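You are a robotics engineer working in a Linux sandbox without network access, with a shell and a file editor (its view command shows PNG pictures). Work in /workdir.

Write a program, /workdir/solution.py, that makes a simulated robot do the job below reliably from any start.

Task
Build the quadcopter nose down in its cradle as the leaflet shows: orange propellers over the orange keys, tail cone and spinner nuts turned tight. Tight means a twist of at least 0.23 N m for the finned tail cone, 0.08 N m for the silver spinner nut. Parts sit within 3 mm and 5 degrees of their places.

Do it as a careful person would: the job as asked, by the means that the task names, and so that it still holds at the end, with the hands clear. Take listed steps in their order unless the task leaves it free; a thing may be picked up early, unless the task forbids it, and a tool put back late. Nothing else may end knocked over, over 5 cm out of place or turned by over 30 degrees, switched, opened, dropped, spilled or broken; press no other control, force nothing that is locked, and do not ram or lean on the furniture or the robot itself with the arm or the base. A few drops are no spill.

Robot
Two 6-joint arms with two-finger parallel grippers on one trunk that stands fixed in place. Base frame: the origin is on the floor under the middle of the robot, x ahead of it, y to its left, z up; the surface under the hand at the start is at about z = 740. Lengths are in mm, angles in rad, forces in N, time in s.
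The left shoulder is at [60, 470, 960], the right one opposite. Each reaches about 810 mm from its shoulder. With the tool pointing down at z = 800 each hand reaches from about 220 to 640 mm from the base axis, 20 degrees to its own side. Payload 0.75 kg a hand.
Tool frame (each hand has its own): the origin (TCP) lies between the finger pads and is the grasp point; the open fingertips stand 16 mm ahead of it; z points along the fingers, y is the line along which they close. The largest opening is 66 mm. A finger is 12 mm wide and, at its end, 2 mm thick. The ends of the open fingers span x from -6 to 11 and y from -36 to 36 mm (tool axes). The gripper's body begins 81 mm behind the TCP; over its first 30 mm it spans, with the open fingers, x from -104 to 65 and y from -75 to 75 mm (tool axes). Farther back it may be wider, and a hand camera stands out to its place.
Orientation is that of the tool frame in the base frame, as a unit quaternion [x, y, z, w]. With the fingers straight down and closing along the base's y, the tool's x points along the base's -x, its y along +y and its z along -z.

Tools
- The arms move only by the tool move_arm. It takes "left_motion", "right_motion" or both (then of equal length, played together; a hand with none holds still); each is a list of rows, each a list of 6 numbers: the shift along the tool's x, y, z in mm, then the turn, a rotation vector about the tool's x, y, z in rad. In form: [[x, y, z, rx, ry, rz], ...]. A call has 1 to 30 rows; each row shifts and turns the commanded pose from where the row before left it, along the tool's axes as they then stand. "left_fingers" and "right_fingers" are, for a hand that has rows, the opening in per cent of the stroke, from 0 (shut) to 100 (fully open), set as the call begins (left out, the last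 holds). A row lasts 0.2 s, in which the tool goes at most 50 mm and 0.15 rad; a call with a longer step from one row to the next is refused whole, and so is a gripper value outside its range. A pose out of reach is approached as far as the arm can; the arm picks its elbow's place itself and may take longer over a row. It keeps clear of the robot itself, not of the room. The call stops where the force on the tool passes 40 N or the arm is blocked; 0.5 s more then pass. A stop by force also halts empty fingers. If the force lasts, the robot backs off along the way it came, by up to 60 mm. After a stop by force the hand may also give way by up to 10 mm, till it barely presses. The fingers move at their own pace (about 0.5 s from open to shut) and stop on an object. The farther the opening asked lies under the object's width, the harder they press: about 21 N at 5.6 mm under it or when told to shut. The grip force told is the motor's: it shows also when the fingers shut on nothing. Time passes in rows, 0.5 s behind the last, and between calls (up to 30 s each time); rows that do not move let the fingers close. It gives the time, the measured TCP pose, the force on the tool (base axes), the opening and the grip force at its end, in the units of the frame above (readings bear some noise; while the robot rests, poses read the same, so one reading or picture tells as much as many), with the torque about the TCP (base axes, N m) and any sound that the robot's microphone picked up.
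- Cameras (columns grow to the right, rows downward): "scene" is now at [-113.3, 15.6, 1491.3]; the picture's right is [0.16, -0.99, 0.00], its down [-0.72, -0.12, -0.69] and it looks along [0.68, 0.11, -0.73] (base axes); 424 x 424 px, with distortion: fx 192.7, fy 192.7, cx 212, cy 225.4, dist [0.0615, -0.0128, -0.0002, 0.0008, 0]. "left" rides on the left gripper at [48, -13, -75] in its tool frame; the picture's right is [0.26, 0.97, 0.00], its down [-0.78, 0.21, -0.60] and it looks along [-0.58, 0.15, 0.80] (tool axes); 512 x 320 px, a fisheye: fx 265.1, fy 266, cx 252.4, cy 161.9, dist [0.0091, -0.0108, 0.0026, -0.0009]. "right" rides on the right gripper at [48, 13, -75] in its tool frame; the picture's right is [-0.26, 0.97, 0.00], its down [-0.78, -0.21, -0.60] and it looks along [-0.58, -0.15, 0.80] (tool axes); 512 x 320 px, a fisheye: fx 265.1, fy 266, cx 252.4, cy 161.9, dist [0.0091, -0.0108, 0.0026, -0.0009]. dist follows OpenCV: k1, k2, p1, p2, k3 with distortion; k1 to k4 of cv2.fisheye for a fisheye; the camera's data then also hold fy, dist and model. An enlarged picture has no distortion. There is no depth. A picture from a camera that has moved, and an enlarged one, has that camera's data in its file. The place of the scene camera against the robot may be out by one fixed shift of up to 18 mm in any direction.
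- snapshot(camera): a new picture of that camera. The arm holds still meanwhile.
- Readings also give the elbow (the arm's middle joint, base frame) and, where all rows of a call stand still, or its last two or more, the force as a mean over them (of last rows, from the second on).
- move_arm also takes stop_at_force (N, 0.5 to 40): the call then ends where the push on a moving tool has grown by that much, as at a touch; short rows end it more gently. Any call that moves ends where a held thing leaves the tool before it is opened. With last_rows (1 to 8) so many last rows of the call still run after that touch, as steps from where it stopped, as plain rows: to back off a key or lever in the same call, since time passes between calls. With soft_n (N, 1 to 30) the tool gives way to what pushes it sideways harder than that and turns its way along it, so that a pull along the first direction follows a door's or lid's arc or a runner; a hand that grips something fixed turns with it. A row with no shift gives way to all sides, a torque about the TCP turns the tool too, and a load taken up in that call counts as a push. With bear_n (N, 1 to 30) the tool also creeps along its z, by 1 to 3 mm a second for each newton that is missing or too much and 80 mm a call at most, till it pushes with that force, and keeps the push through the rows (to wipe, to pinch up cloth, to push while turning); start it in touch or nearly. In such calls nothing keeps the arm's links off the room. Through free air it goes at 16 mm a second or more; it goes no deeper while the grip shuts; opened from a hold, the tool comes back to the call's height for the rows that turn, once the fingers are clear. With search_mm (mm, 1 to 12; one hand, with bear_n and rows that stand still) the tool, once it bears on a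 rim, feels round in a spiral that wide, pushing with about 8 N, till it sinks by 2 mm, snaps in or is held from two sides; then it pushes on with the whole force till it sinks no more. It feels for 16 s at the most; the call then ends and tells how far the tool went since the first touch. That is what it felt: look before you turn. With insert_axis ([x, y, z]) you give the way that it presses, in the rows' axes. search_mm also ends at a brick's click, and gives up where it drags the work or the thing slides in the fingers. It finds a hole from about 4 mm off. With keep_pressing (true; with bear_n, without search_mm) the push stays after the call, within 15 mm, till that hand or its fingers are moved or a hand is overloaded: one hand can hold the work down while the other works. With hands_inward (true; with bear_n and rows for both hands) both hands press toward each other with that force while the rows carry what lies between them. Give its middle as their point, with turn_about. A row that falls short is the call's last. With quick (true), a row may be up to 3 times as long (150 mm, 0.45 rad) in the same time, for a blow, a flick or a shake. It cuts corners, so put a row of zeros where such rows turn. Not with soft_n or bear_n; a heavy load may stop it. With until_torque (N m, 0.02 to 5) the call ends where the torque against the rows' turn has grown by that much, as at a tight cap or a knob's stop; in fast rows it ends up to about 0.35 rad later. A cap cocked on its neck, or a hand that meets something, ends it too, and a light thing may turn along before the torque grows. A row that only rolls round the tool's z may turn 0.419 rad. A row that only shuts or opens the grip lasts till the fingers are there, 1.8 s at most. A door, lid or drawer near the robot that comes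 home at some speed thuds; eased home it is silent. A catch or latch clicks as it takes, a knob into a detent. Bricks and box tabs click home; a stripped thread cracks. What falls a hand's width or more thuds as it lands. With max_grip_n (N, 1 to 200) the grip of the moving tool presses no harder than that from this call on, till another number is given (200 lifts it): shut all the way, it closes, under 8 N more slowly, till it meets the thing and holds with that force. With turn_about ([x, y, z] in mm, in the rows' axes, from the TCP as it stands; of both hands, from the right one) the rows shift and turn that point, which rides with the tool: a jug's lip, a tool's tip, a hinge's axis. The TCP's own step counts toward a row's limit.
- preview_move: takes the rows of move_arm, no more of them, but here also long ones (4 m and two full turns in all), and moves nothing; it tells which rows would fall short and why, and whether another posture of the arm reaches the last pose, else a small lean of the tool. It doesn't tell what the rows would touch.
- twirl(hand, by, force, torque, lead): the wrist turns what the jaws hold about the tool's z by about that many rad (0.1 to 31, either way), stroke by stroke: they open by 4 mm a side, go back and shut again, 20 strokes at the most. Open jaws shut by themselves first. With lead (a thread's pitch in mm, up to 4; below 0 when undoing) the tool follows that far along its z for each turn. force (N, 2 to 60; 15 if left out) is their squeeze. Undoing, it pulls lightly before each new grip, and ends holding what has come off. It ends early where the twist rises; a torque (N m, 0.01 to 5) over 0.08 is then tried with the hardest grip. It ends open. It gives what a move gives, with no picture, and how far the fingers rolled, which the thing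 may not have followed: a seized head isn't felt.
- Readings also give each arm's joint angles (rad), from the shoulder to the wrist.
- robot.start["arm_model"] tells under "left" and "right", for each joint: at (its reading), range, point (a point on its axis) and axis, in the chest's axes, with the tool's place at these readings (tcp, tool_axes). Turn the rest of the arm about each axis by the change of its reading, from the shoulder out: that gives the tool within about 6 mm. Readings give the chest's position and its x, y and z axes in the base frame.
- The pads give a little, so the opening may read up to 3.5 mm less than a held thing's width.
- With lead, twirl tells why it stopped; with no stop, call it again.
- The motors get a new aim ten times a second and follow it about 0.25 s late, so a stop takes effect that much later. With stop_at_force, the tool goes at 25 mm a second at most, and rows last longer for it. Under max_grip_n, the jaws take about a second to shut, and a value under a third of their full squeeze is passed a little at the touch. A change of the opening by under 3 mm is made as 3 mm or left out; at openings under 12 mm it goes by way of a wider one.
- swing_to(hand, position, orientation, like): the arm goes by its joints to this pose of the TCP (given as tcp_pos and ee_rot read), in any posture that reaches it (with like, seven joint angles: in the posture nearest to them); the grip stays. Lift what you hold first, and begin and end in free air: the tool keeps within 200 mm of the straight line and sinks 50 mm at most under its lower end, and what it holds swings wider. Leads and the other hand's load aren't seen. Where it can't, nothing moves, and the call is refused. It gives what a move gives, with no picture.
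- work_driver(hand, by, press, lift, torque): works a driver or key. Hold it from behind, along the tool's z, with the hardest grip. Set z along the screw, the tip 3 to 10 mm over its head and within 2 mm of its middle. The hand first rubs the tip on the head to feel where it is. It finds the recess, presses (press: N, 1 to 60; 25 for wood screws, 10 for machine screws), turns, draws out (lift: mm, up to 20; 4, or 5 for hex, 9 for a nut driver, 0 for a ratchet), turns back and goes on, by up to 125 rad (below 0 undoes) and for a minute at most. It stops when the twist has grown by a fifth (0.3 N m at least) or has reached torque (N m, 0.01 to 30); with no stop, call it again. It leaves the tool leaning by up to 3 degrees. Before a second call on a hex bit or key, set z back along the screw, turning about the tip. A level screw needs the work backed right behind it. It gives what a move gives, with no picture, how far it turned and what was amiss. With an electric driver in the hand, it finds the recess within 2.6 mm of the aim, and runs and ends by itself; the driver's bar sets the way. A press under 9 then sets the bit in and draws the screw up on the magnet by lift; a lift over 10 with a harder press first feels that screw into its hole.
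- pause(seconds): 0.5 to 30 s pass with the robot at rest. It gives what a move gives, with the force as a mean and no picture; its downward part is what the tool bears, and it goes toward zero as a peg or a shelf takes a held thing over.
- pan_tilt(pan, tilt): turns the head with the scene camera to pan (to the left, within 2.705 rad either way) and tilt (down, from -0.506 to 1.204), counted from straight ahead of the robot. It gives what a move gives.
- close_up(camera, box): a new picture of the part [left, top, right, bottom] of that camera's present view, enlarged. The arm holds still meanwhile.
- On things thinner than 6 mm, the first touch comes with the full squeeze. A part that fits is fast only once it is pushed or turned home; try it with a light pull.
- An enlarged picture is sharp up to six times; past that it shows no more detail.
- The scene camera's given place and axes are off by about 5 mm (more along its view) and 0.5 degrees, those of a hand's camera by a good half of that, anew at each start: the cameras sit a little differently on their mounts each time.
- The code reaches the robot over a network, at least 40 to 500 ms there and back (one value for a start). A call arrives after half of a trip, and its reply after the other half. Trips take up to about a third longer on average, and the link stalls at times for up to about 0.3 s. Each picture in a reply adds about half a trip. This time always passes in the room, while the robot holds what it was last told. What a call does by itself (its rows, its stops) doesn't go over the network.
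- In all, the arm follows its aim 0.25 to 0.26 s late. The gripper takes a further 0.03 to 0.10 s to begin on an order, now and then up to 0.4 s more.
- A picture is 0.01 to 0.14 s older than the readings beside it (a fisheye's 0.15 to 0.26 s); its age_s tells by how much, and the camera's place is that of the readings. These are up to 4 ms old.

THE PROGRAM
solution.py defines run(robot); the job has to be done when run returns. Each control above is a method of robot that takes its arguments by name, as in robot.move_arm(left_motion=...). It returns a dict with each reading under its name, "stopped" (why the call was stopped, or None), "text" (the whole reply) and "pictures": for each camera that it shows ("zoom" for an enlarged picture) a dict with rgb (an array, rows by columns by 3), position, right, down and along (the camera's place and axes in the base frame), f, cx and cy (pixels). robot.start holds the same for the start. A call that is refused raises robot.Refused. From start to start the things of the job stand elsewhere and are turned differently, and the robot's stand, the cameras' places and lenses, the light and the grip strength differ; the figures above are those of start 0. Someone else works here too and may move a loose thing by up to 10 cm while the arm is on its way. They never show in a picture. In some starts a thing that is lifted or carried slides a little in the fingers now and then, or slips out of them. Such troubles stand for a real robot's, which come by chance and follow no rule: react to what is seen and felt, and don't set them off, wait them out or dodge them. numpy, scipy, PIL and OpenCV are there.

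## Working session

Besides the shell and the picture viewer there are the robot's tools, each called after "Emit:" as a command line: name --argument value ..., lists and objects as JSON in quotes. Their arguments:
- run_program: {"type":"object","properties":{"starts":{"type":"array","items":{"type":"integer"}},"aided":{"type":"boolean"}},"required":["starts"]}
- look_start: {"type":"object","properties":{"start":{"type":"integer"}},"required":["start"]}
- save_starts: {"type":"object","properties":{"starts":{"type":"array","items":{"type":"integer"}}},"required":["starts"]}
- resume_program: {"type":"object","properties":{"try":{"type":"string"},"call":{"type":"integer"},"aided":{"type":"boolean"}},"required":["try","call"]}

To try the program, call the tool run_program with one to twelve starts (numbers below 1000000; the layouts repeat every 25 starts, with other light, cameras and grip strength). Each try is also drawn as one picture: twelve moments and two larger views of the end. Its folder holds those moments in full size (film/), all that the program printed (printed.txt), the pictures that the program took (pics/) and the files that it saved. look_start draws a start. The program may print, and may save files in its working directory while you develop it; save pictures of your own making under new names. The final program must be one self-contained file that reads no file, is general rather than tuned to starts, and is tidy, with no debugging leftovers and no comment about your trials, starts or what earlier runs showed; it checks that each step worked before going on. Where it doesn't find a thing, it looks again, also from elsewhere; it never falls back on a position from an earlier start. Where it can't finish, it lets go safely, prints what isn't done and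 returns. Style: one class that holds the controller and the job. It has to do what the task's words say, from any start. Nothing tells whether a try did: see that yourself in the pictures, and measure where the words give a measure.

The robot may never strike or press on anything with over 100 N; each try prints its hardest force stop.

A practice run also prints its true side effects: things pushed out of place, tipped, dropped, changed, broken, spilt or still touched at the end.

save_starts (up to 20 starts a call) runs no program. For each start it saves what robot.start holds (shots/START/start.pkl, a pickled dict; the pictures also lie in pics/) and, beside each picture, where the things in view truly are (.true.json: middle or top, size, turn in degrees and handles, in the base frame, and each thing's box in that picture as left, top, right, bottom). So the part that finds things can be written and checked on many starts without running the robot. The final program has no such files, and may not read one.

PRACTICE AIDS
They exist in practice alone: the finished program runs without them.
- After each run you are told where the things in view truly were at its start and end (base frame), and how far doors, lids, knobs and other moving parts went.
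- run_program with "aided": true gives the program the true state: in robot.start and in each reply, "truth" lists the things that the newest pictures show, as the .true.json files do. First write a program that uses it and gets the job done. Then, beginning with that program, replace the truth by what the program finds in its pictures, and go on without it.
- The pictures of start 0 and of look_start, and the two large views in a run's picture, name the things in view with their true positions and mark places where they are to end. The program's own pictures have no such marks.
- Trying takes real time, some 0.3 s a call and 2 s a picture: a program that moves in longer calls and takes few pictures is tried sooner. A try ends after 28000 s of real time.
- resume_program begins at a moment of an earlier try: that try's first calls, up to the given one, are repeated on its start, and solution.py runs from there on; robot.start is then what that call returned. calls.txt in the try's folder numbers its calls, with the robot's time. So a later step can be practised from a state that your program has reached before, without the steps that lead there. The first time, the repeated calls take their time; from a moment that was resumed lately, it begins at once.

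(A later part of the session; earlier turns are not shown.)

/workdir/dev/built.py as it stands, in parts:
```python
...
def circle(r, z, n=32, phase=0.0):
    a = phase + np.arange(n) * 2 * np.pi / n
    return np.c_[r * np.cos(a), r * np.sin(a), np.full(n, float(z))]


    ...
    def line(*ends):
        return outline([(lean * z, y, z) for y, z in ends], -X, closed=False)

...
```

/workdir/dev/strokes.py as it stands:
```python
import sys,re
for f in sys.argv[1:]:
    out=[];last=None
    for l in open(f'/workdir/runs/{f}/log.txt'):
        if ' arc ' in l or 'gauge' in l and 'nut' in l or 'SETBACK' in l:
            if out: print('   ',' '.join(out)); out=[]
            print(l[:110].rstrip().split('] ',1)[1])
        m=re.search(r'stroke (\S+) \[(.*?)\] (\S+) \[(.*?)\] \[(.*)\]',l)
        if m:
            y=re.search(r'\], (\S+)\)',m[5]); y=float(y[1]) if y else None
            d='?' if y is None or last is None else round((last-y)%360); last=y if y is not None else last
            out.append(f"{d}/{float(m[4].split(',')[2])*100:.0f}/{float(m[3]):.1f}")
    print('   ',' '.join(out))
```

```bash
cd /workdir; grep "   stroke" runs/046_start13/log.txt | cut -c1-200 | sed -n '1,24p;150,165p;300,345p;670,694p'
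```

```text
[1820s cpu42 c1391]    stroke 2137 [0.28 1.65 0.84] 14.4 [-0.03, -0.03, 0.04] [([645.0, 50.0, 962.0], 134.0)] astray [-0.03 -1.81 -0.33]
[1824s cpu42 c1393]    stroke 2128 [-0.09  1.41 -0.86] 14.1 [-0.05, -0.03, 0.02] [([645.0, 48.0, 962.0], 127.0)] astray [-0.03 -1.81 -0.33]
[1827s cpu42 c1395]    stroke 2119 [0.4  1.46 0.13] 14.1 [-0.01, -0.05, 0.0] [([646.0, 48.0, 962.0], 125.0)] astray [-0.03 -1.81 -0.33]
[1833s cpu42 c1400]    stroke 2109 [0.78 2.35 0.75] 14.4 [-0.05, -0.06, -0.01] [([646.0, 50.0, 961.0], 119.0)] astray [ 0.11 -2.04 -0.87]
[1836s cpu42 c1402]    stroke 2099 [ 0.5   0.93 -0.19] 14.8 [-0.02, 0.0, 0.01] [([645.0, 50.0, 962.0], 111.0)] astray [ 0.11 -2.04 -0.87]
[1840s cpu42 c1404]    stroke 2090 [0.06 2.22 1.15] 15.2 [-0.01, 0.02, 0.04] [([645.0, 51.0, 962.0], 101.0)] astray [ 0.11 -2.04 -0.87]
[1845s cpu43 c1408]    stroke 2081 [0.15 1.53 0.31] 14.4 [-0.11, -0.1, 0.05] [([646.0, 51.0, 962.0], 90.0)] astray [ 0.43 -0.9  -0.98]
[1848s cpu43 c1410]    stroke 2072 [-0.57  1.59  0.17] 14.1 [-0.05, -0.06, 0.05] [([645.0, 51.0, 962.0], 81.0)] astray [ 0.43 -0.9  -0.98]
[1852s cpu43 c1412]    stroke 2063 [-0.02  1.81  0.94] 14.8 [-0.04, -0.04, 0.07] [([646.0, 52.0, 961.0], 71.0)] astray [ 0.43 -0.9  -0.98]
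[1856s cpu43 c1416]    stroke 2054 [ 0.69 -0.34 -0.24] 15.2 [-0.01, -0.03, 0.06] [([646.0, 50.0, 961.0], 60.0)] astray [ 0.2   0.33 -1.28]
[1860s cpu43 c1418]    stroke 2045 [-0.14  0.63 -0.75] 14.8 [-0.03, -0.04, 0.02] [([646.0, 50.0, 961.0], 50.0)] astray [ 0.2   0.33 -1.28]
[1864s cpu43 c1420]    stroke 2037 [-0.02 -0.77 -0.  ] 14.1 [0.01, 0.09, 0.04] [([646.0, 49.0, 962.0], 40.0)] astray [ 0.2   0.33 -1.28]
[1868s cpu43 c1424]    stroke 2027 [ 0.66  0.05 -1.09] 14.1 [0.0, -0.03, -0.02] [([646.0, 48.0, 961.0], 34.0)] astray [ 0.01 -1.17 -1.14]
[1872s cpu43 c1426]    stroke 2017 [0.37 1.51 0.9 ] 14.8 [-0.05, -0.04, 0.07] [([646.0, 50.0, 961.0], 27.0)] astray [ 0.01 -1.17 -1.14]
[1876s cpu43 c1428]    stroke 2008 [0.71 1.07 0.64] 15.2 [-0.05, -0.02, 0.03] [([646.0, 50.0, 961.0], 18.0)] astray [ 0.01 -1.17 -1.14]
[1880s cpu43 c1432]    stroke 1998 [-0.28  0.37  0.82] 14.8 [-0.08, -0.04, 0.03] [([645.0, 50.0, 961.0], 8.0)] astray [ 0.53 -0.69 -1.24]
[1884s cpu43 c1434]    stroke 1989 [0.21 0.14 0.06] 14.1 [-0.03, -0.03, 0.02] [([646.0, 49.0, 961.0], -3.0)] astray [ 0.53 -0.69 -1.24]
[1887s cpu44 c1436]    stroke 1980 [-0.04  1.06 -0.46] 14.1 [-0.06, -0.04, 0.05] [([646.0, 50.0, 961.0], -11.0)] astray [ 0.53 -0.69 -1.24]
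[1892s cpu44 c1440]    stroke 1971 [-0.02 -0.63 -0.46] 14.8 [-0.05, -0.03, 0.04] [([646.0, 49.0, 961.0], -20.0)] astray [ 0.69 -0.25 -1.43]
[1896s cpu44 c1442]    stroke 1961 [-0.1  -0.25 -0.65] 15.2 [0.01, -0.05, 0.05] [([646.0, 49.0, 961.0], -30.0)] astray [ 0.69 -0.25 -1.43]
[1899s cpu44 c1444]    stroke 1952 [-0.69 -0.34  0.36] 14.4 [-0.03, 0.06, 0.01] [([646.0, 47.0, 961.0], -44.0)] astray [ 0.69 -0.25 -1.43]
[1904s cpu44 c1448]    stroke 1943 [0.1  0.31 0.49] 14.1 [-0.04, -0.05, 0.03] [([646.0, 48.0, 961.0], -52.0)] astray [ 0.16 -1.03 -1.43]
[1908s cpu44 c1450]    stroke 1934 [0.29 1.33 0.53] 14.1 [-0.03, -0.07, 0.03] [([646.0, 49.0, 961.0], -57.0)] astray [ 0.16 -1.03 -1.43]
[1911s cpu44 c1452]    stroke 1925 [0.87 0.54 0.95] 14.8 [-0.02, -0.03, 0.03] [([646.0, 49.0, 961.0], -65.0)] astray [ 0.16 -1.03 -1.43]
[2520s cpu57 c1908]    stroke 754 [-0.01 -2.06  4.1 ] 14.1 [-0.05, -0.06, 0.02] [([645.0, 41.0, 961.0], -150.0)] astray [-0.8  -4.63  0.17]
[2527s cpu57 c1915]    stroke 744 [-0.59 -1.88  2.44] 14.1 [0.0, -0.1, 0.05] [([644.0, 43.0, 961.0], -142.0)] astray [-0.33 -4.96 -0.42]
[2534s cpu57 c1920]    stroke 734 [-1.41 -1.43  2.64] 14.1 [-0.06, -0.12, -0.01] [([643.0, 43.0, 962.0], -142.0)] astray [-0.33 -4.96 -0.42]
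[2540s cpu57 c1925]    stroke 724 [-0.67  0.33  2.34] 14.1 [-0.05, -0.13, 0.04] [([644.0, 45.0, 961.0], -143.0)] astray [-0.33 -4.96 -0.42]
[2546s cpu58 c1931]    stroke 715 [-0.69 -1.56  1.47] 14.1 [-0.05, -0.06, 0.01] [([644.0, 43.0, 961.0], -147.0)] astray [-0.44 -4.57 -0.31]
[2553s cpu58 c1936]    stroke 706 [-0.99 -1.67  2.26] 14.4 [0.01, -0.06, 0.05] [([644.0, 42.0, 961.0], -152.0)] astray [-0.44 -4.57 -0.31]
[2556s cpu58 c1938]    stroke 696 [-0.66 -1.78  3.01] 14.8 [0.0, -0.04, 0.05] [([644.0, 43.0, 961.0], -156.0)] astray [-0.44 -4.57 -0.31]
[2563s cpu58 c1945]    stroke 686 [-0.5   0.    2.07] 14.8 [-0.04, -0.05, 0.04] [([644.0, 45.0, 961.0], -157.0)] astray [-0.75 -4.76 -0.09]
[2570s cpu58 c1950]    stroke 676 [-0.43  0.4   1.89] 14.4 [0.0, -0.03, 0.06] [([644.0, 45.0, 961.0], -153.0)] astray [-0.75 -4.76 -0.09]
[2576s cpu58 c1955]    stroke 666 [-0.92 -0.42  1.71] 14.8 [-0.04, -0.09, 0.07] [([644.0, 44.0, 961.0], -154.0)] astray [-0.75 -4.76 -0.09]
[2581s cpu58 c1959]    stroke 657 [-0.31 -2.2   2.08] 14.8 [0.01, -0.03, 0.06] [([644.0, 43.0, 961.0], -158.0)] astray [-0.74 -4.47 -0.14]
[2585s cpu58 c1962]    stroke 647 [-0.77 -1.39  1.63] 15.2 [-0.04, -0.07, 0.04] [([644.0, 43.0, 961.0], -163.0)] astray [-0.74 -4.47 -0.14]
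[2591s cpu58 c1966]    stroke 638 [-0.48 -1.28  1.48] 14.8 [-0.1, -0.06, 0.05] [([644.0, 43.0, 961.0], -170.0)] astray [-0.74 -4.47 -0.14]
[2598s cpu59 c1973]    stroke 629 [-0.36 -0.83  2.12] 14.4 [-0.06, -0.06, 0.04] [([644.0, 44.0, 960.0], -178.0)] astray [-0.38 -5.09 -0.27]
[2604s cpu59 c1978]    stroke 619 [-0.38 -0.91  0.98] 14.1 [-0.04, -0.09, 0.05] [([645.0, 43.0, 960.0], 174.0)] astray [-0.38 -5.09 -0.27]
[2611s cpu59 c1983]    stroke 609 [-0.3  -1.29  2.41] 14.1 [-0.03, -0.07, 0.07] [([645.0, 43.0, 960.0], 172.0)] astray [-0.38 -5.09 -0.27]
[3523s cpu85 c2781]    stroke 1090 [-0.03  1.26  0.89] 14.1 [0.02, -0.06, 0.02] [([646.0, 53.0, 959.0], 101.0)] astray [ 0.43  1.85 -1.58]
[3527s cpu85 c2783]    stroke 1086 [-0.07  1.6   0.49] 14.1 [0.02, -0.06, 0.05] [([645.0, 54.0, 959.0], 102.0)] astray [ 0.43  1.85 -1.58]
[3530s cpu85 c2785]    stroke 1082 [-0.31  0.92  0.72] 14.4 [0.05, -0.09, 0.06] [([645.0, 53.0, 960.0], 97.0)] astray [ 0.43  1.85 -1.58]
[3535s cpu86 c2789]    stroke 1078 [-0.47 -0.67  0.95] 14.8 [0.03, -0.05, 0.07] [([645.0, 51.0, 959.0], 93.0)] astray [ 0.57  1.63 -1.84]
[3539s cpu86 c2791]    stroke 1074 [-0.47  1.75  0.26] 14.8 [0.05, -0.11, 0.08] [([645.0, 54.0, 959.0], 90.0)] astray [ 0.57  1.63 -1.84]
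[3542s cpu86 c2793]    stroke 1069 [-0.91  0.02  0.93] 15.2 [0.0, -0.1, 0.1] [([645.0, 51.0, 959.0], 84.0)] astray [ 0.57  1.63 -1.84]
[3547s cpu86 c2797]    stroke 1065 [-0.09  0.1   1.16] 15.2 [-0.03, -0.07, 0.06] [([646.0, 51.0, 959.0], 80.0)] astray [ 0.51  0.95 -1.68]
[3551s cpu86 c2799]    stroke 1061 [-0.15  0.72  0.19] 14.8 [-0.01, -0.11, 0.05] [([645.0, 52.0, 959.0], 76.0)] astray [ 0.51  0.95 -1.68]
[3554s cpu86 c2801]    stroke 1057 [-0.62  0.03  0.13] 14.8 [-0.04, -0.04, 0.04] [([645.0, 51.0, 959.0], 72.0)] astray [ 0.51  0.95 -1.68]
[3559s cpu86 c2805]    stroke 1053 [-1.01  0.24  0.68] 14.1 [-0.02, 0.02, 0.04] [([645.0, 51.0, 959.0], 65.0)] astray [ 0.62  0.78 -1.77]
[3563s cpu86 c2807]    stroke 1049 [-0.8  -0.61  0.26] 14.1 [0.03, -0.08, 0.05] [([645.0, 50.0, 960.0], 60.0)] astray [ 0.62  0.78 -1.77]
[3567s cpu86 c2810]    stroke 1044 [-0.52  1.76 -0.06] 14.1 [-0.02, -0.08, 0.06] [([645.0, 53.0, 959.0], 57.0)] astray [ 0.62  0.78 -1.77]
[3572s cpu87 c2814]    stroke 1040 [-0.5   0.75  0.41] 14.1 [-0.03, -0.1, 0.03] [([645.0, 52.0, 959.0], 57.0)] astray [ 0.63  0.78 -1.71]
[3576s cpu87 c2816]    stroke 1036 [-0.52 -0.25  0.81] 14.1 [0.03, -0.08, 0.07] [([645.0, 50.0, 959.0], 56.0)] astray [ 0.63  0.78 -1.71]
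[3579s cpu87 c2818]    stroke 1032 [-0.43  0.55  1.01] 14.1 [-0.01, -0.04, 0.06] [([646.0, 51.0, 959.0], 56.0)] astray [ 0.63  0.78 -1.71]
[3584s cpu87 c2822]    stroke 1028 [-0.65  0.27  0.81] 14.1 [-0.01, -0.09, 0.07] [([645.0, 50.0, 959.0], 56.0)] astray [ 0.61  0.17 -1.71]
[3587s cpu87 c2824]    stroke 1023 [-0.88  0.43  0.27] 14.1 [0.12, 0.02, 0.04] [([645.0, 51.0, 959.0], 56.0)] astray [ 0.61  0.17 -1.71]
[3591s cpu87 c2826]    stroke 1019 [-0.61  0.42  0.94] 14.1 [-0.05, -0.07, 0.05] [([645.0, 51.0, 959.0], 56.0)] astray [ 0.61  0.17 -1.71]
[3596s cpu87 c2830]    stroke 1015 [-0.23  0.63  1.08] 14.1 [-0.02, -0.07, 0.06] [([645.0, 52.0, 959.0], 56.0)] astray [ 0.66  0.43 -1.68]
[3600s cpu87 c2832]    stroke 1011 [-0.03 -1.12  0.57] 14.1 [0.06, -0.03, 0.03] [([645.0, 50.0, 959.0], 55.0)] astray [ 0.66  0.43 -1.68]
[3603s cpu87 c2834]    stroke 1007 [-0.32 -0.07  1.13] 14.1 [-0.01, -0.09, 0.1] [([646.0, 51.0, 959.0], 56.0)] astray [ 0.66  0.43 -1.68]
[3608s cpu88 c2838]    stroke 1002 [-0.16 -0.37  0.43] 14.4 [-0.04, -0.04, 0.05] [([645.0, 51.0, 959.0], 51.0)] astray [ 0.56  0.66 -1.67]
[3612s cpu88 c2840]    stroke 998 [-0.21  0.51  0.43] 14.8 [-0.01, -0.08, 0.06] [([645.0, 52.0, 959.0], 49.0)] astray [ 0.56  0.66 -1.67]
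[3615s cpu88 c2842]    stroke 994 [-0.28 -1.13 -0.15] 14.8 [0.04, -0.07, 0.03] [([646.0, 49.0, 959.0], 45.0)] astray [ 0.56  0.66 -1.67]
[3620s cpu88 c2846]    stroke 990 [ 0.12 -0.47  0.05] 15.2 [0.03, 0.0, 0.05] [([646.0, 50.0, 959.0], 41.0)] astray [ 0.44  0.18 -1.49]
[3623s cpu88 c2848]    stroke 986 [-0.29  0.43  0.95] 15.2 [-0.04, -0.08, 0.12] [([645.0, 50.0, 959.0], 37.0)] astray [ 0.44  0.18 -1.49]
[3627s cpu88 c2850]    stroke 982 [-0.54 -0.7   0.97] 15.2 [-0.05, 0.0, 0.06] [([645.0, 49.0, 959.0], 33.0)] astray [ 0.44  0.18 -1.49]
[3632s cpu88 c2854]    stroke 978 [-0.8  -0.97  0.56] 14.8 [0.08, 0.0, 0.02] [([645.0, 49.0, 960.0], 28.0)] astray [ 0.31 -0.21 -1.62]
[3636s cpu88 c2856]    stroke 973 [ 0.14 -0.13  0.96] 14.4 [0.0, -0.1, 0.1] [([646.0, 50.0, 959.0], 24.0)] astray [ 0.31 -0.21 -1.62]
[3639s cpu88 c2858]    stroke 969 [-0.5   0.73  0.79] 14.1 [-0.04, -0.1, 0.09] [([645.0, 51.0, 959.0], 18.0)] astray [ 0.31 -0.21 -1.62]
[3644s cpu89 c2862]    stroke 965 [-0.25 -0.34  0.56] 14.1 [0.02, -0.06, 0.08] [([645.0, 50.0, 959.0], 14.0)] astray [ 0.19  0.31 -1.67]
[3647s cpu89 c2864]    stroke 961 [-0.69  0.16 -0.26] 14.1 [0.02, -0.08, 0.09] [([645.0, 50.0, 959.0], 11.0)] astray [ 0.19  0.31 -1.67]
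[3651s cpu89 c2866]    stroke 957 [-0.46  0.12  0.29] 14.1 [0.08, -0.05, 0.04] [([645.0, 50.0, 959.0], 11.0)] astray [ 0.19  0.31 -1.67]
[3655s cpu89 c2870]    stroke 952 [-0.56 -0.29  0.35] 14.1 [-0.03, -0.04, 0.08] [([645.0, 49.0, 959.0], 10.0)] astray [ 0.56  0.21 -1.82]
[3659s cpu89 c2872]    stroke 948 [-0.04 -0.55  1.09] 14.1 [-0.03, -0.06, 0.05] [([646.0, 49.0, 959.0], 10.0)] astray [ 0.56  0.21 -1.82]
[3663s cpu89 c2874]    stroke 943 [-0.7  -0.14 -0.64] 14.1 [0.0, -0.1, 0.05] [([645.0, 50.0, 959.0], 11.0)] astray [ 0.56  0.21 -1.82]
[3667s cpu90 c2878]    stroke 939 [-0.22  0.57 -0.56] 14.1 [0.03, -0.07, 0.09] [([646.0, 50.0, 959.0], 10.0)] astray [ 0.28 -0.39 -1.47]
[3671s cpu90 c2880]    stroke 935 [-0.87 -1.01  0.6 ] 14.1 [0.14, -0.01, 0.01] [([645.0, 48.0, 960.0], 10.0)] astray [ 0.28 -0.39 -1.47]
[3674s cpu90 c2882]    stroke 931 [-0.5   0.25 -0.15] 14.1 [-0.01, -0.08, 0.07] [([645.0, 49.0, 959.0], 10.0)] astray [ 0.28 -0.39 -1.47]
[3679s cpu90 c2886]    stroke 927 [-0.73  1.49  0.17] 14.1 [0.02, -0.11, 0.09] [([645.0, 50.0, 959.0], 10.0)] astray [ 0.61 -1.35 -1.44]
[3683s cpu90 c2888]    stroke 922 [-0.48  1.32  0.76] 14.1 [-0.04, -0.07, 0.03] [([645.0, 50.0, 959.0], 11.0)] astray [ 0.61 -1.35 -1.44]
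[3687s cpu90 c2890]    stroke 918 [-0.11  0.96 -0.06] 14.1 [0.04, -0.03, 0.07] [([645.0, 50.0, 959.0], 10.0)] astray [ 0.61 -1.35 -1.44]
[3691s cpu90 c2894]    stroke 914 [ 0.47 -0.45  0.7 ] 14.1 [-0.04, -0.06, 0.08] [([646.0, 49.0, 959.0], 10.0)] astray [ 0.24 -0.62 -1.27]
[3695s cpu90 c2896]    stroke 910 [-0.06  0.85  0.26] 14.1 [0.0, -0.06, 0.05] [([645.0, 50.0, 959.0], 10.0)] astray [ 0.24 -0.62 -1.27]
[3698s cpu90 c2898]    stroke 905 [-0.28  0.33 -0.07] 14.1 [0.02, -0.04, 0.08] [([646.0, 49.0, 959.0], 10.0)] astray [ 0.24 -0.62 -1.27]
[3703s cpu91 c2902]    stroke 901 [0.11 0.32 0.09] 14.1 [0.04, -0.09, 0.07] [([646.0, 49.0, 959.0], 9.0)] astray [ 0.55 -1.04 -1.61]
[5093s cpu144 c3969]    stroke -441 [ 0.08 -0.53 -1.11] 14.8 [0.02, -0.15, 0.12] [([646.0, 53.0, 957.0], 72.0)] astray [ 1.89  2.03 -1.92]
[5098s cpu144 c3973]    stroke -445 [-0.11  0.02 -0.97] 14.4 [0.01, -0.08, 0.05] [([646.0, 54.0, 957.0], 67.0)] astray [ 2.02  2.23 -1.67]
[5102s cpu144 c3977]    stroke -449 [ 0.26 -0.79  0.13] 14.4 [0.04, -0.1, 0.02] [([647.0, 54.0, 957.0], 63.0)] astray [ 2.06  2.41 -2.16]
[5107s cpu145 c3981]    stroke -453 [-0.15 -0.17 -1.43] 14.1 [0.1, -0.04, 0.07] [([646.0, 53.0, 957.0], 58.0)] astray [ 2.08  2.16 -1.89]
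[5111s cpu145 c3985]    stroke -457 [-0.18 -1.09 -1.44] 14.1 [0.01, -0.06, 0.05] [([646.0, 53.0, 957.0], 56.0)] astray [ 1.97  2.13 -2.45]
[5116s cpu145 c3989]    stroke -462 [ 0.71 -1.36 -0.78] 14.4 [0.02, -0.07, 0.09] [([646.0, 53.0, 957.0], 54.0)] astray [ 1.95  2.05 -1.87]
[5120s cpu145 c3993]    stroke -465 [-0.1  -1.28 -1.1 ] 14.4 [0.05, -0.13, 0.04] [([647.0, 52.0, 957.0], 54.0)] astray [ 1.84  2.04 -1.98]
[5125s cpu146 c3997]    stroke -470 [ 0.15  0.2  -0.82] 14.1 [0.04, -0.13, 0.1] [([647.0, 52.0, 957.0], 54.0)] astray [ 2.22  0.57 -1.82]
[5132s cpu146 c4004]    stroke -474 [ 0.12  0.38 -1.01] 14.1 [0.08, -0.14, 0.06] [([647.0, 53.0, 957.0], 54.0)] astray [ 2.17  1.23 -2.13]
[5137s cpu146 c4009]    stroke -478 [-0.47 -0.27 -2.04] 14.1 [0.02, -0.18, 0.11] [([647.0, 52.0, 957.0], 55.0)] astray [ 2.47  2.39 -2.26]
[5141s cpu147 c4013]    stroke -482 [ 0.15 -0.48 -0.54] 14.4 [0.07, -0.03, 0.01] [([647.0, 53.0, 957.0], 53.0)] astray [ 2.47  1.33 -2.52]
[5146s cpu147 c4017]    stroke -486 [ 0.29 -1.04 -2.24] 14.4 [0.06, -0.07, 0.03] [([647.0, 54.0, 957.0], 51.0)] astray [ 2.43  2.21 -2.3 ]
[5153s cpu147 c4024]    stroke -490 [-0.55  0.48 -2.88] 14.8 [0.01, -0.13, 0.04] [([647.0, 54.0, 957.0], 48.0)] astray [ 2.13  2.4  -1.98]
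[5159s cpu147 c4029]    stroke -493 [-0.2  -0.9  -1.85] 14.8 [0.04, -0.1, 0.07] [([647.0, 52.0, 957.0], 44.0)] astray [ 2.05  2.43 -2.13]
[5163s cpu148 c4033]    stroke -497 [-0.36  0.7  -0.64] 15.2 [0.03, -0.17, 0.06] [([647.0, 53.0, 957.0], 40.0)] astray [ 2.23  1.17 -2.05]
[5170s cpu148 c4040]    stroke -501 [-0.65 -1.02 -1.56] 15.2 [0.02, -0.08, 0.07] [([647.0, 53.0, 957.0], 35.0)] astray [ 2.51  2.36 -2.14]
[5177s cpu148 c4047]    stroke -505 [-0.53  0.8  -2.58] 15.2 [0.0, -0.13, 0.05] [([646.0, 53.0, 957.0], 30.0)] astray [ 2.26  1.54 -2.15]
[5184s cpu148 c4053]    stroke -510 [ 0.2  -0.28 -0.92] 14.8 [-0.03, -0.04, 0.08] [([647.0, 53.0, 957.0], 25.0)] astray [ 2.03  1.98 -2.1 ]
[5189s cpu149 c4058]    stroke -514 [ 0.04  0.52 -0.76] 14.4 [-0.03, -0.18, 0.06] [([647.0, 54.0, 957.0], 20.0)] astray [ 2.02  1.95 -1.98]
[5196s cpu149 c4065]    stroke -518 [ 0.05 -0.68 -1.29] 14.1 [-0.04, -0.03, 0.05] [([646.0, 53.0, 957.0], 14.0)] astray [ 2.01  2.21 -1.87]
[5203s cpu149 c4072]    stroke -522 [ 0.08 -0.75 -1.04] 14.1 [-0.02, -0.02, 0.04] [([647.0, 53.0, 957.0], 11.0)] astray [ 2.09  1.88 -1.87]
[5210s cpu149 c4078]    stroke -526 [ 0.87 -0.02  0.04] 14.1 [-0.06, -0.09, 0.0] [([647.0, 53.0, 957.0], 9.0)] astray [ 1.74  2.02 -1.73]
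[5217s cpu150 c4085]    stroke -530 [-0.02  0.43 -0.7 ] 14.1 [0.02, -0.12, 0.04] [([647.0, 54.0, 957.0], 10.0)] astray [ 2.08  2.64 -1.65]
[5223s cpu150 c4091]    stroke -535 [-0.84 -0.01 -2.81] 14.4 [-0.03, -0.06, 0.09] [([647.0, 53.0, 957.0], 9.0)] astray [ 1.94  2.96 -1.82]
[5228s cpu150 c4096]    stroke -539 [-0.1   0.85 -1.52] 14.4 [0.05, -0.09, 0.07] [([646.0, 55.0, 958.0], 5.0)] astray [ 1.8   2.17 -1.96]
```

```bash
cd /workdir/dev; cat > t38.py <<'E'
import re,sys,numpy as np
import matplotlib; matplotlib.use('Agg'); import matplotlib.pyplot as plt
E
python3 t38.py 2>&1 | tail -1; cat > t38.py <<'E'
import re,sys,numpy as np,cv2
rows=[]
for l in open(f'/workdir/runs/{sys.argv[1]}/log.txt'):
    m=re.search(r'stroke (\S+) \[(.*?)\] (\S+) \[(.*?)\] \[\(\[(.*?)\], (\S+)\)\](?: astray \[(.*)\])?',l)
    if m: rows.append([float(m[1]),*map(float,m[2].split()),float(m[3]),*map(float,m[4].split(',')),*map(float,m[5].split(',')),float(m[6]),*map(float,(m[7] or '0 0 0').split())])
A=np.array(rows); d=-((np.diff(A[:,11],prepend=A[0,11])+180)%360-180)
print(len(A),d.sum())
S=[('dyaw',d,-10,20),('open',A[:,4],13.5,16),('ey',A[:,2],-5,5),('ez',A[:,3],-5,5),('tz',A[:,7],-.1,.3),('y',A[:,9]-A[0,9],-12,12),('z',A[:,10],954,966),('ay',A[:,13],-8,8),('az',A[:,14],-4,4)]
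im=np.full((100*len(S),1400,3),255,np.uint8)
for k,(n,v,lo,hi) in enumerate(S):
    cv2.line(im,(0,100*k),(1400,100*k),(0,0,0)); y0=int(100*k+100-100*(0-lo)/(hi-lo)); cv2.line(im,(0,y0),(1400,y0),(200,200,200)) if lo<0 else 0
    for i,x in enumerate(v): cv2.circle(im,(int(i*1399/len(v)),int(100*k+100-100*(np.clip(x,lo,hi)-lo)/(hi-lo))),1,(0,0,255),-1)
    cv2.putText(im,f'{n} {lo}..{hi}',(3,100*k+14),0,.5,(255,0,0))
cv2.imwrite('/workdir/v/a.png',im)
E
python3 t38.py 046_start13; python3 strokes.py 045_start4 | tail -40 | cut -c1-200
```

```text
ModuleNotFoundError: No module named 'matplotlib'
694 1569.0
gauge True nut [0.05 0.   5.23] rot [  0.06  -0.28 -12.27]
arc right [ 0.74  0.   -0.67] [347.5 327.5 340. ] 13.2963173906976
    ?/5/13.9 21/-1/14.8 22/5/14.0 19/5/14.8 24/6/14.0 20/9/14.7 24/3/14.0 20/8/14.7 21/3/14.3 19/2/14.6 22/3/14.6 15/1/14.0 21/5/14.7 21/5/13.9 21/2/14.8 21/3/14.0 21/7/14.8 23/3/14.0 22/5/14.7 24/5/1
gauge True nut [-0.22  0.14  0.91] rot [ 0.41 -0.58 -0.13]
SETBACK RuntimeError('the fingers missed the nut') grip:1925 < pick:1989 < pick_for:2049
SETBACK RuntimeError('the fingers missed the nut') grip:1925 < pick:1989 < pick_for:2049
gauge True nut [0.15 0.01 4.54] rot [  0.13  -0.68 -43.6 ]
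arc left [ 0.34  0.   -0.94] [337.5 185.  260. ] 39.59558957720223
    24/8/14.0 153/4/14.8 156/9/14.0 154/8/14.7 152/12/14.6 151/3/13.9 152/5/14.8 157/7/14.0 149/8/14.6 154/6/14.7 152/8/14.0 153/6/14.8 154/4/13.7 52/9/13.7 39/6/14.0 35/18/14.6 14/23/13.9 0/18/13.9 0
gauge True nut [0.05 0.11 0.4 ] rot [-0.54  0.13  0.2 ]
SETBACK RuntimeError('the nut is not where it was') pick_for:2030 < fetch:2069 < fit:2221
gauge True nut [-0.26  0.07  5.48] rot [  0.25  -0.44 -34.16]
arc left [ 0.5   0.   -0.87] [457.5 300.  382.5] 39.668240870634165
    338/8/14.6 151/8/14.0 158/4/14.8 155/8/13.9 157/9/14.8 157/7/13.9 157/9/14.8 158/5/13.9 157/7/14.8 158/7/13.9 156/8/14.8 159/5/13.9 135/9/13.9 36/4/14.2 34/5/14.6 19/16/13.9 16/17/14.8 0/14/14.6 3
gauge True nut [-0.1  -0.04  0.42] rot [ 0.19 -0.66  0.07]
gauge True nut [-0.04  0.09  5.16] rot [-0.05  0.26 -6.72]
arc right [ 0.34  0.   -0.94] [432.5 275.  352.5] 1.3456911601241655
    291/5/14.8 153/5/13.9 158/12/14.7 157/7/13.9 158/9/14.8 156/7/13.9 158/6/14.8 158/8/13.9 157/7/14.7 158/7/13.9 157/9/14.8 158/9/13.9 157/9/14.8 33/5/14.4 35/5/13.9 34/15/14.6 11/19/13.9 4/8/14.0 0
gauge True nut [0.06 0.16 0.15] rot [-0.02 -0.7   0.11]
    
```

View /workdir/v/a.png

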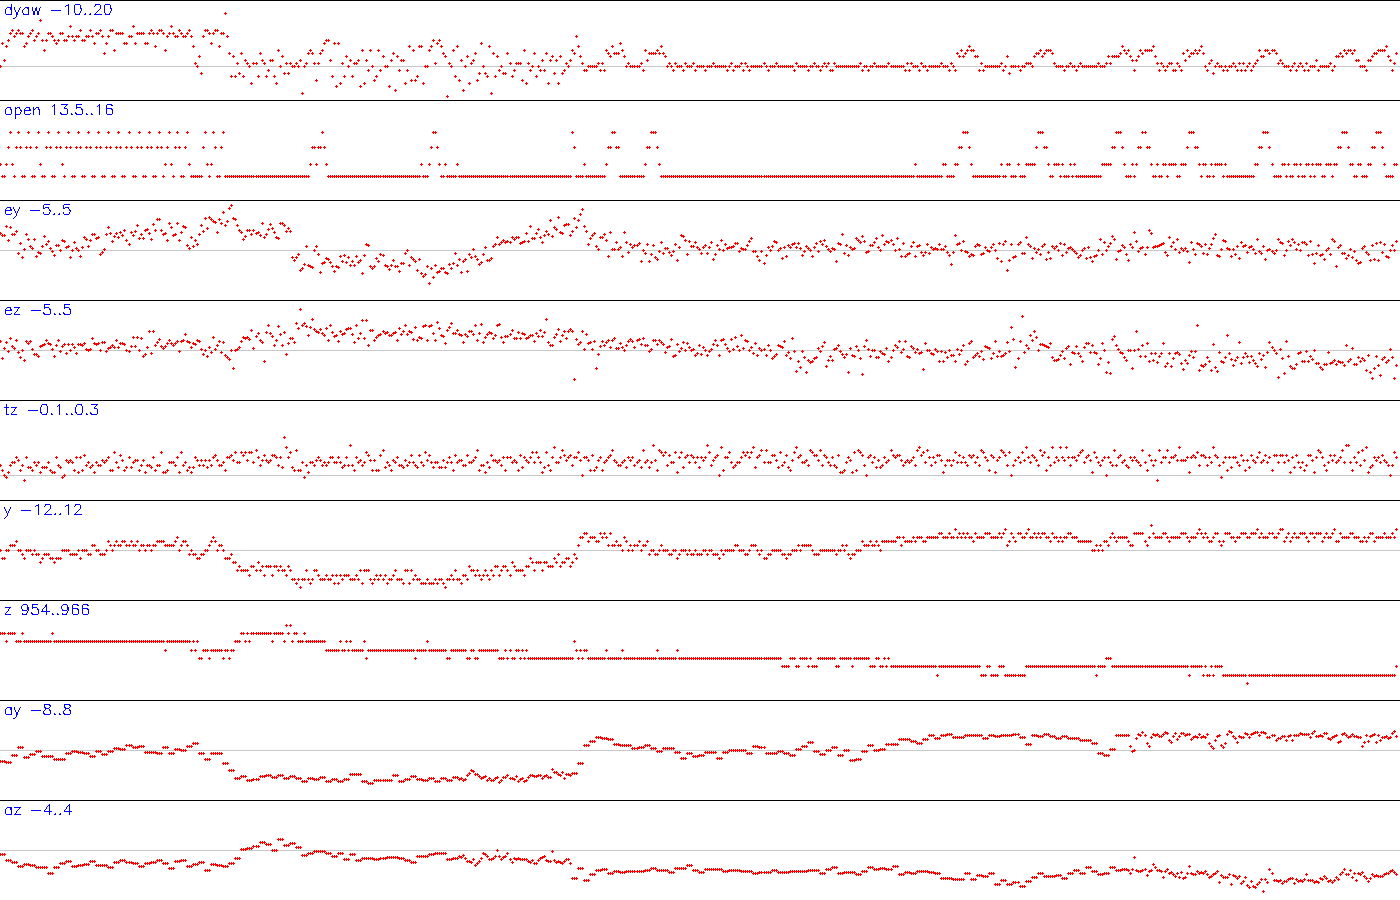

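```bash
cd /workdir/dev; python3 strokes.py 045_start4 045_start14 045_start9 045_start2 | grep -A2 "^arc" | grep -v "^--" | awk '/^arc/{print; getline; n=split($0,a," "); s=""; for(i=(n>24?n-24:1);i<=n;i++) s=s" "a[i]; print "   (" n ")" s; getline; print}' | cut -c1-330 | grep -A2 "^arc.*\[ *-\?0.[6-9]" 
```

```text
arc right [ 0.74  0.   -0.67] [347.5 327.5 340. ] 13.2963173906976
   (135) 0/9/14.7 1/12/14.8 0/14/14.8 0/14/14.8 359/7/14.7 0/10/14.7 0/10/14.7 1/5/14.7 0/9/14.8 359/11/14.8 0/11/14.7 2/15/14.7 359/11/14.8 0/12/14.6 0/11/14.8 359/7/14.7 0/9/14.8 0/7/14.8 0/6/14.7 1/13/14.8 0/9/14.8 1/10/14.7 358/8/14.7 0/10/14.7 0/9/14.7
gauge True nut [-0.22  0.14  0.91] rot [ 0.41 -0.58 -0.13]
--
arc right [ 0.74  0.   -0.67] [112.5  87.5 100. ] 18.28368527700268
   (99) 27/6/14.8 18/6/14.1 27/8/14.8 19/3/14.1 27/5/14.8 19/1/14.1 25/7/14.8 20/3/14.1 26/3/14.8 19/7/14.1 26/4/14.8 19/5/14.1 27/1/14.8 18/5/14.1 25/7/14.8 19/4/14.1 26/3/14.8 20/5/14.1 25/7/14.8 19/7/14.1 24/18/14.8 5/25/14.4 2/23/14.4 359/25/14.4 1/19/14.4
gauge True nut [ 0.29 -0.59  0.57] rot [ 0.59  0.35 -0.14]
--
arc left [-0.71  0.   -0.71] [250.  192.5 195. ] 39.52584874230993
   (42) 55/12/14.6 59/6/14.8 60/11/14.0 57/9/14.4 59/11/14.8 59/7/14.4 56/10/14.0 57/10/14.6 59/6/14.6 59/11/14.0 57/10/14.4 58/10/14.8 63/13/14.0 51/16/14.0 58/10/14.6 58/10/14.8 60/9/14.0 57/7/14.4 35/6/14.0 35/6/14.4 36/20/14.8 16/30/13.8 1/26/13.6 1/20/13.6 359/27/13.6
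gauge True nut [-0.41 -0.5  -0.16] rot [ 0.5  -0.57 -0.45]
arc right [ 0.81  0.   -0.59] [445.  345.  377.5] 40.719755572246314
   (28) 98/4/14.4 100/3/14.8 101/6/14.6 101/5/14.0 94/1/14.0 99/4/14.4 100/4/14.8 102/-1/14.6 101/10/14.0 92/6/14.0 100/0/14.4 100/2/14.8 104/2/14.4 101/5/14.0 92/1/14.0 95/2/14.4 101/11/14.8 29/5/14.0 35/5/14.2 35/2/14.6 31/9/14.6 20/27/14.4 1/29/14.4 1/26/14.4 0/26/14.4
gauge True nut [-0.28 -0.15  0.33] rot [ 0.14 -0.24  0.11]
--
arc left [-0.67  0.   -0.74] [350.  302.5 302.5] 2486.58594322457
   (7) 6/15/14.9 0/13/14.8 359/15/14.8 1/17/14.8 359/15/14.9 1/14/14.9 0/18/14.9
gauge True nut [0.09 0.02 0.61] rot [ 0.32  0.12 -0.  ]
arc right [ 0.74  0.   -0.67] [437.5 317.5 375. ] 41.285063714143625
   (25) 175/7/14.0 120/8/14.7 118/4/14.7 120/6/14.0 119/9/14.8 117/8/14.5 122/5/14.0 120/7/14.8 111/7/14.1 120/6/14.6 119/4/14.9 119/8/14.0 119/7/14.7 117/9/14.7 120/8/14.0 121/6/14.8 108/6/14.0 39/6/14.0 36/6/14.5 22/0/14.5 19/20/14.8 0/23/14.9 0/21/14.8 0/20/14.8 358/19/14.6
gauge True nut [-0.04  0.02  0.56] rot [ 0.3  -0.26 -0.14]
```

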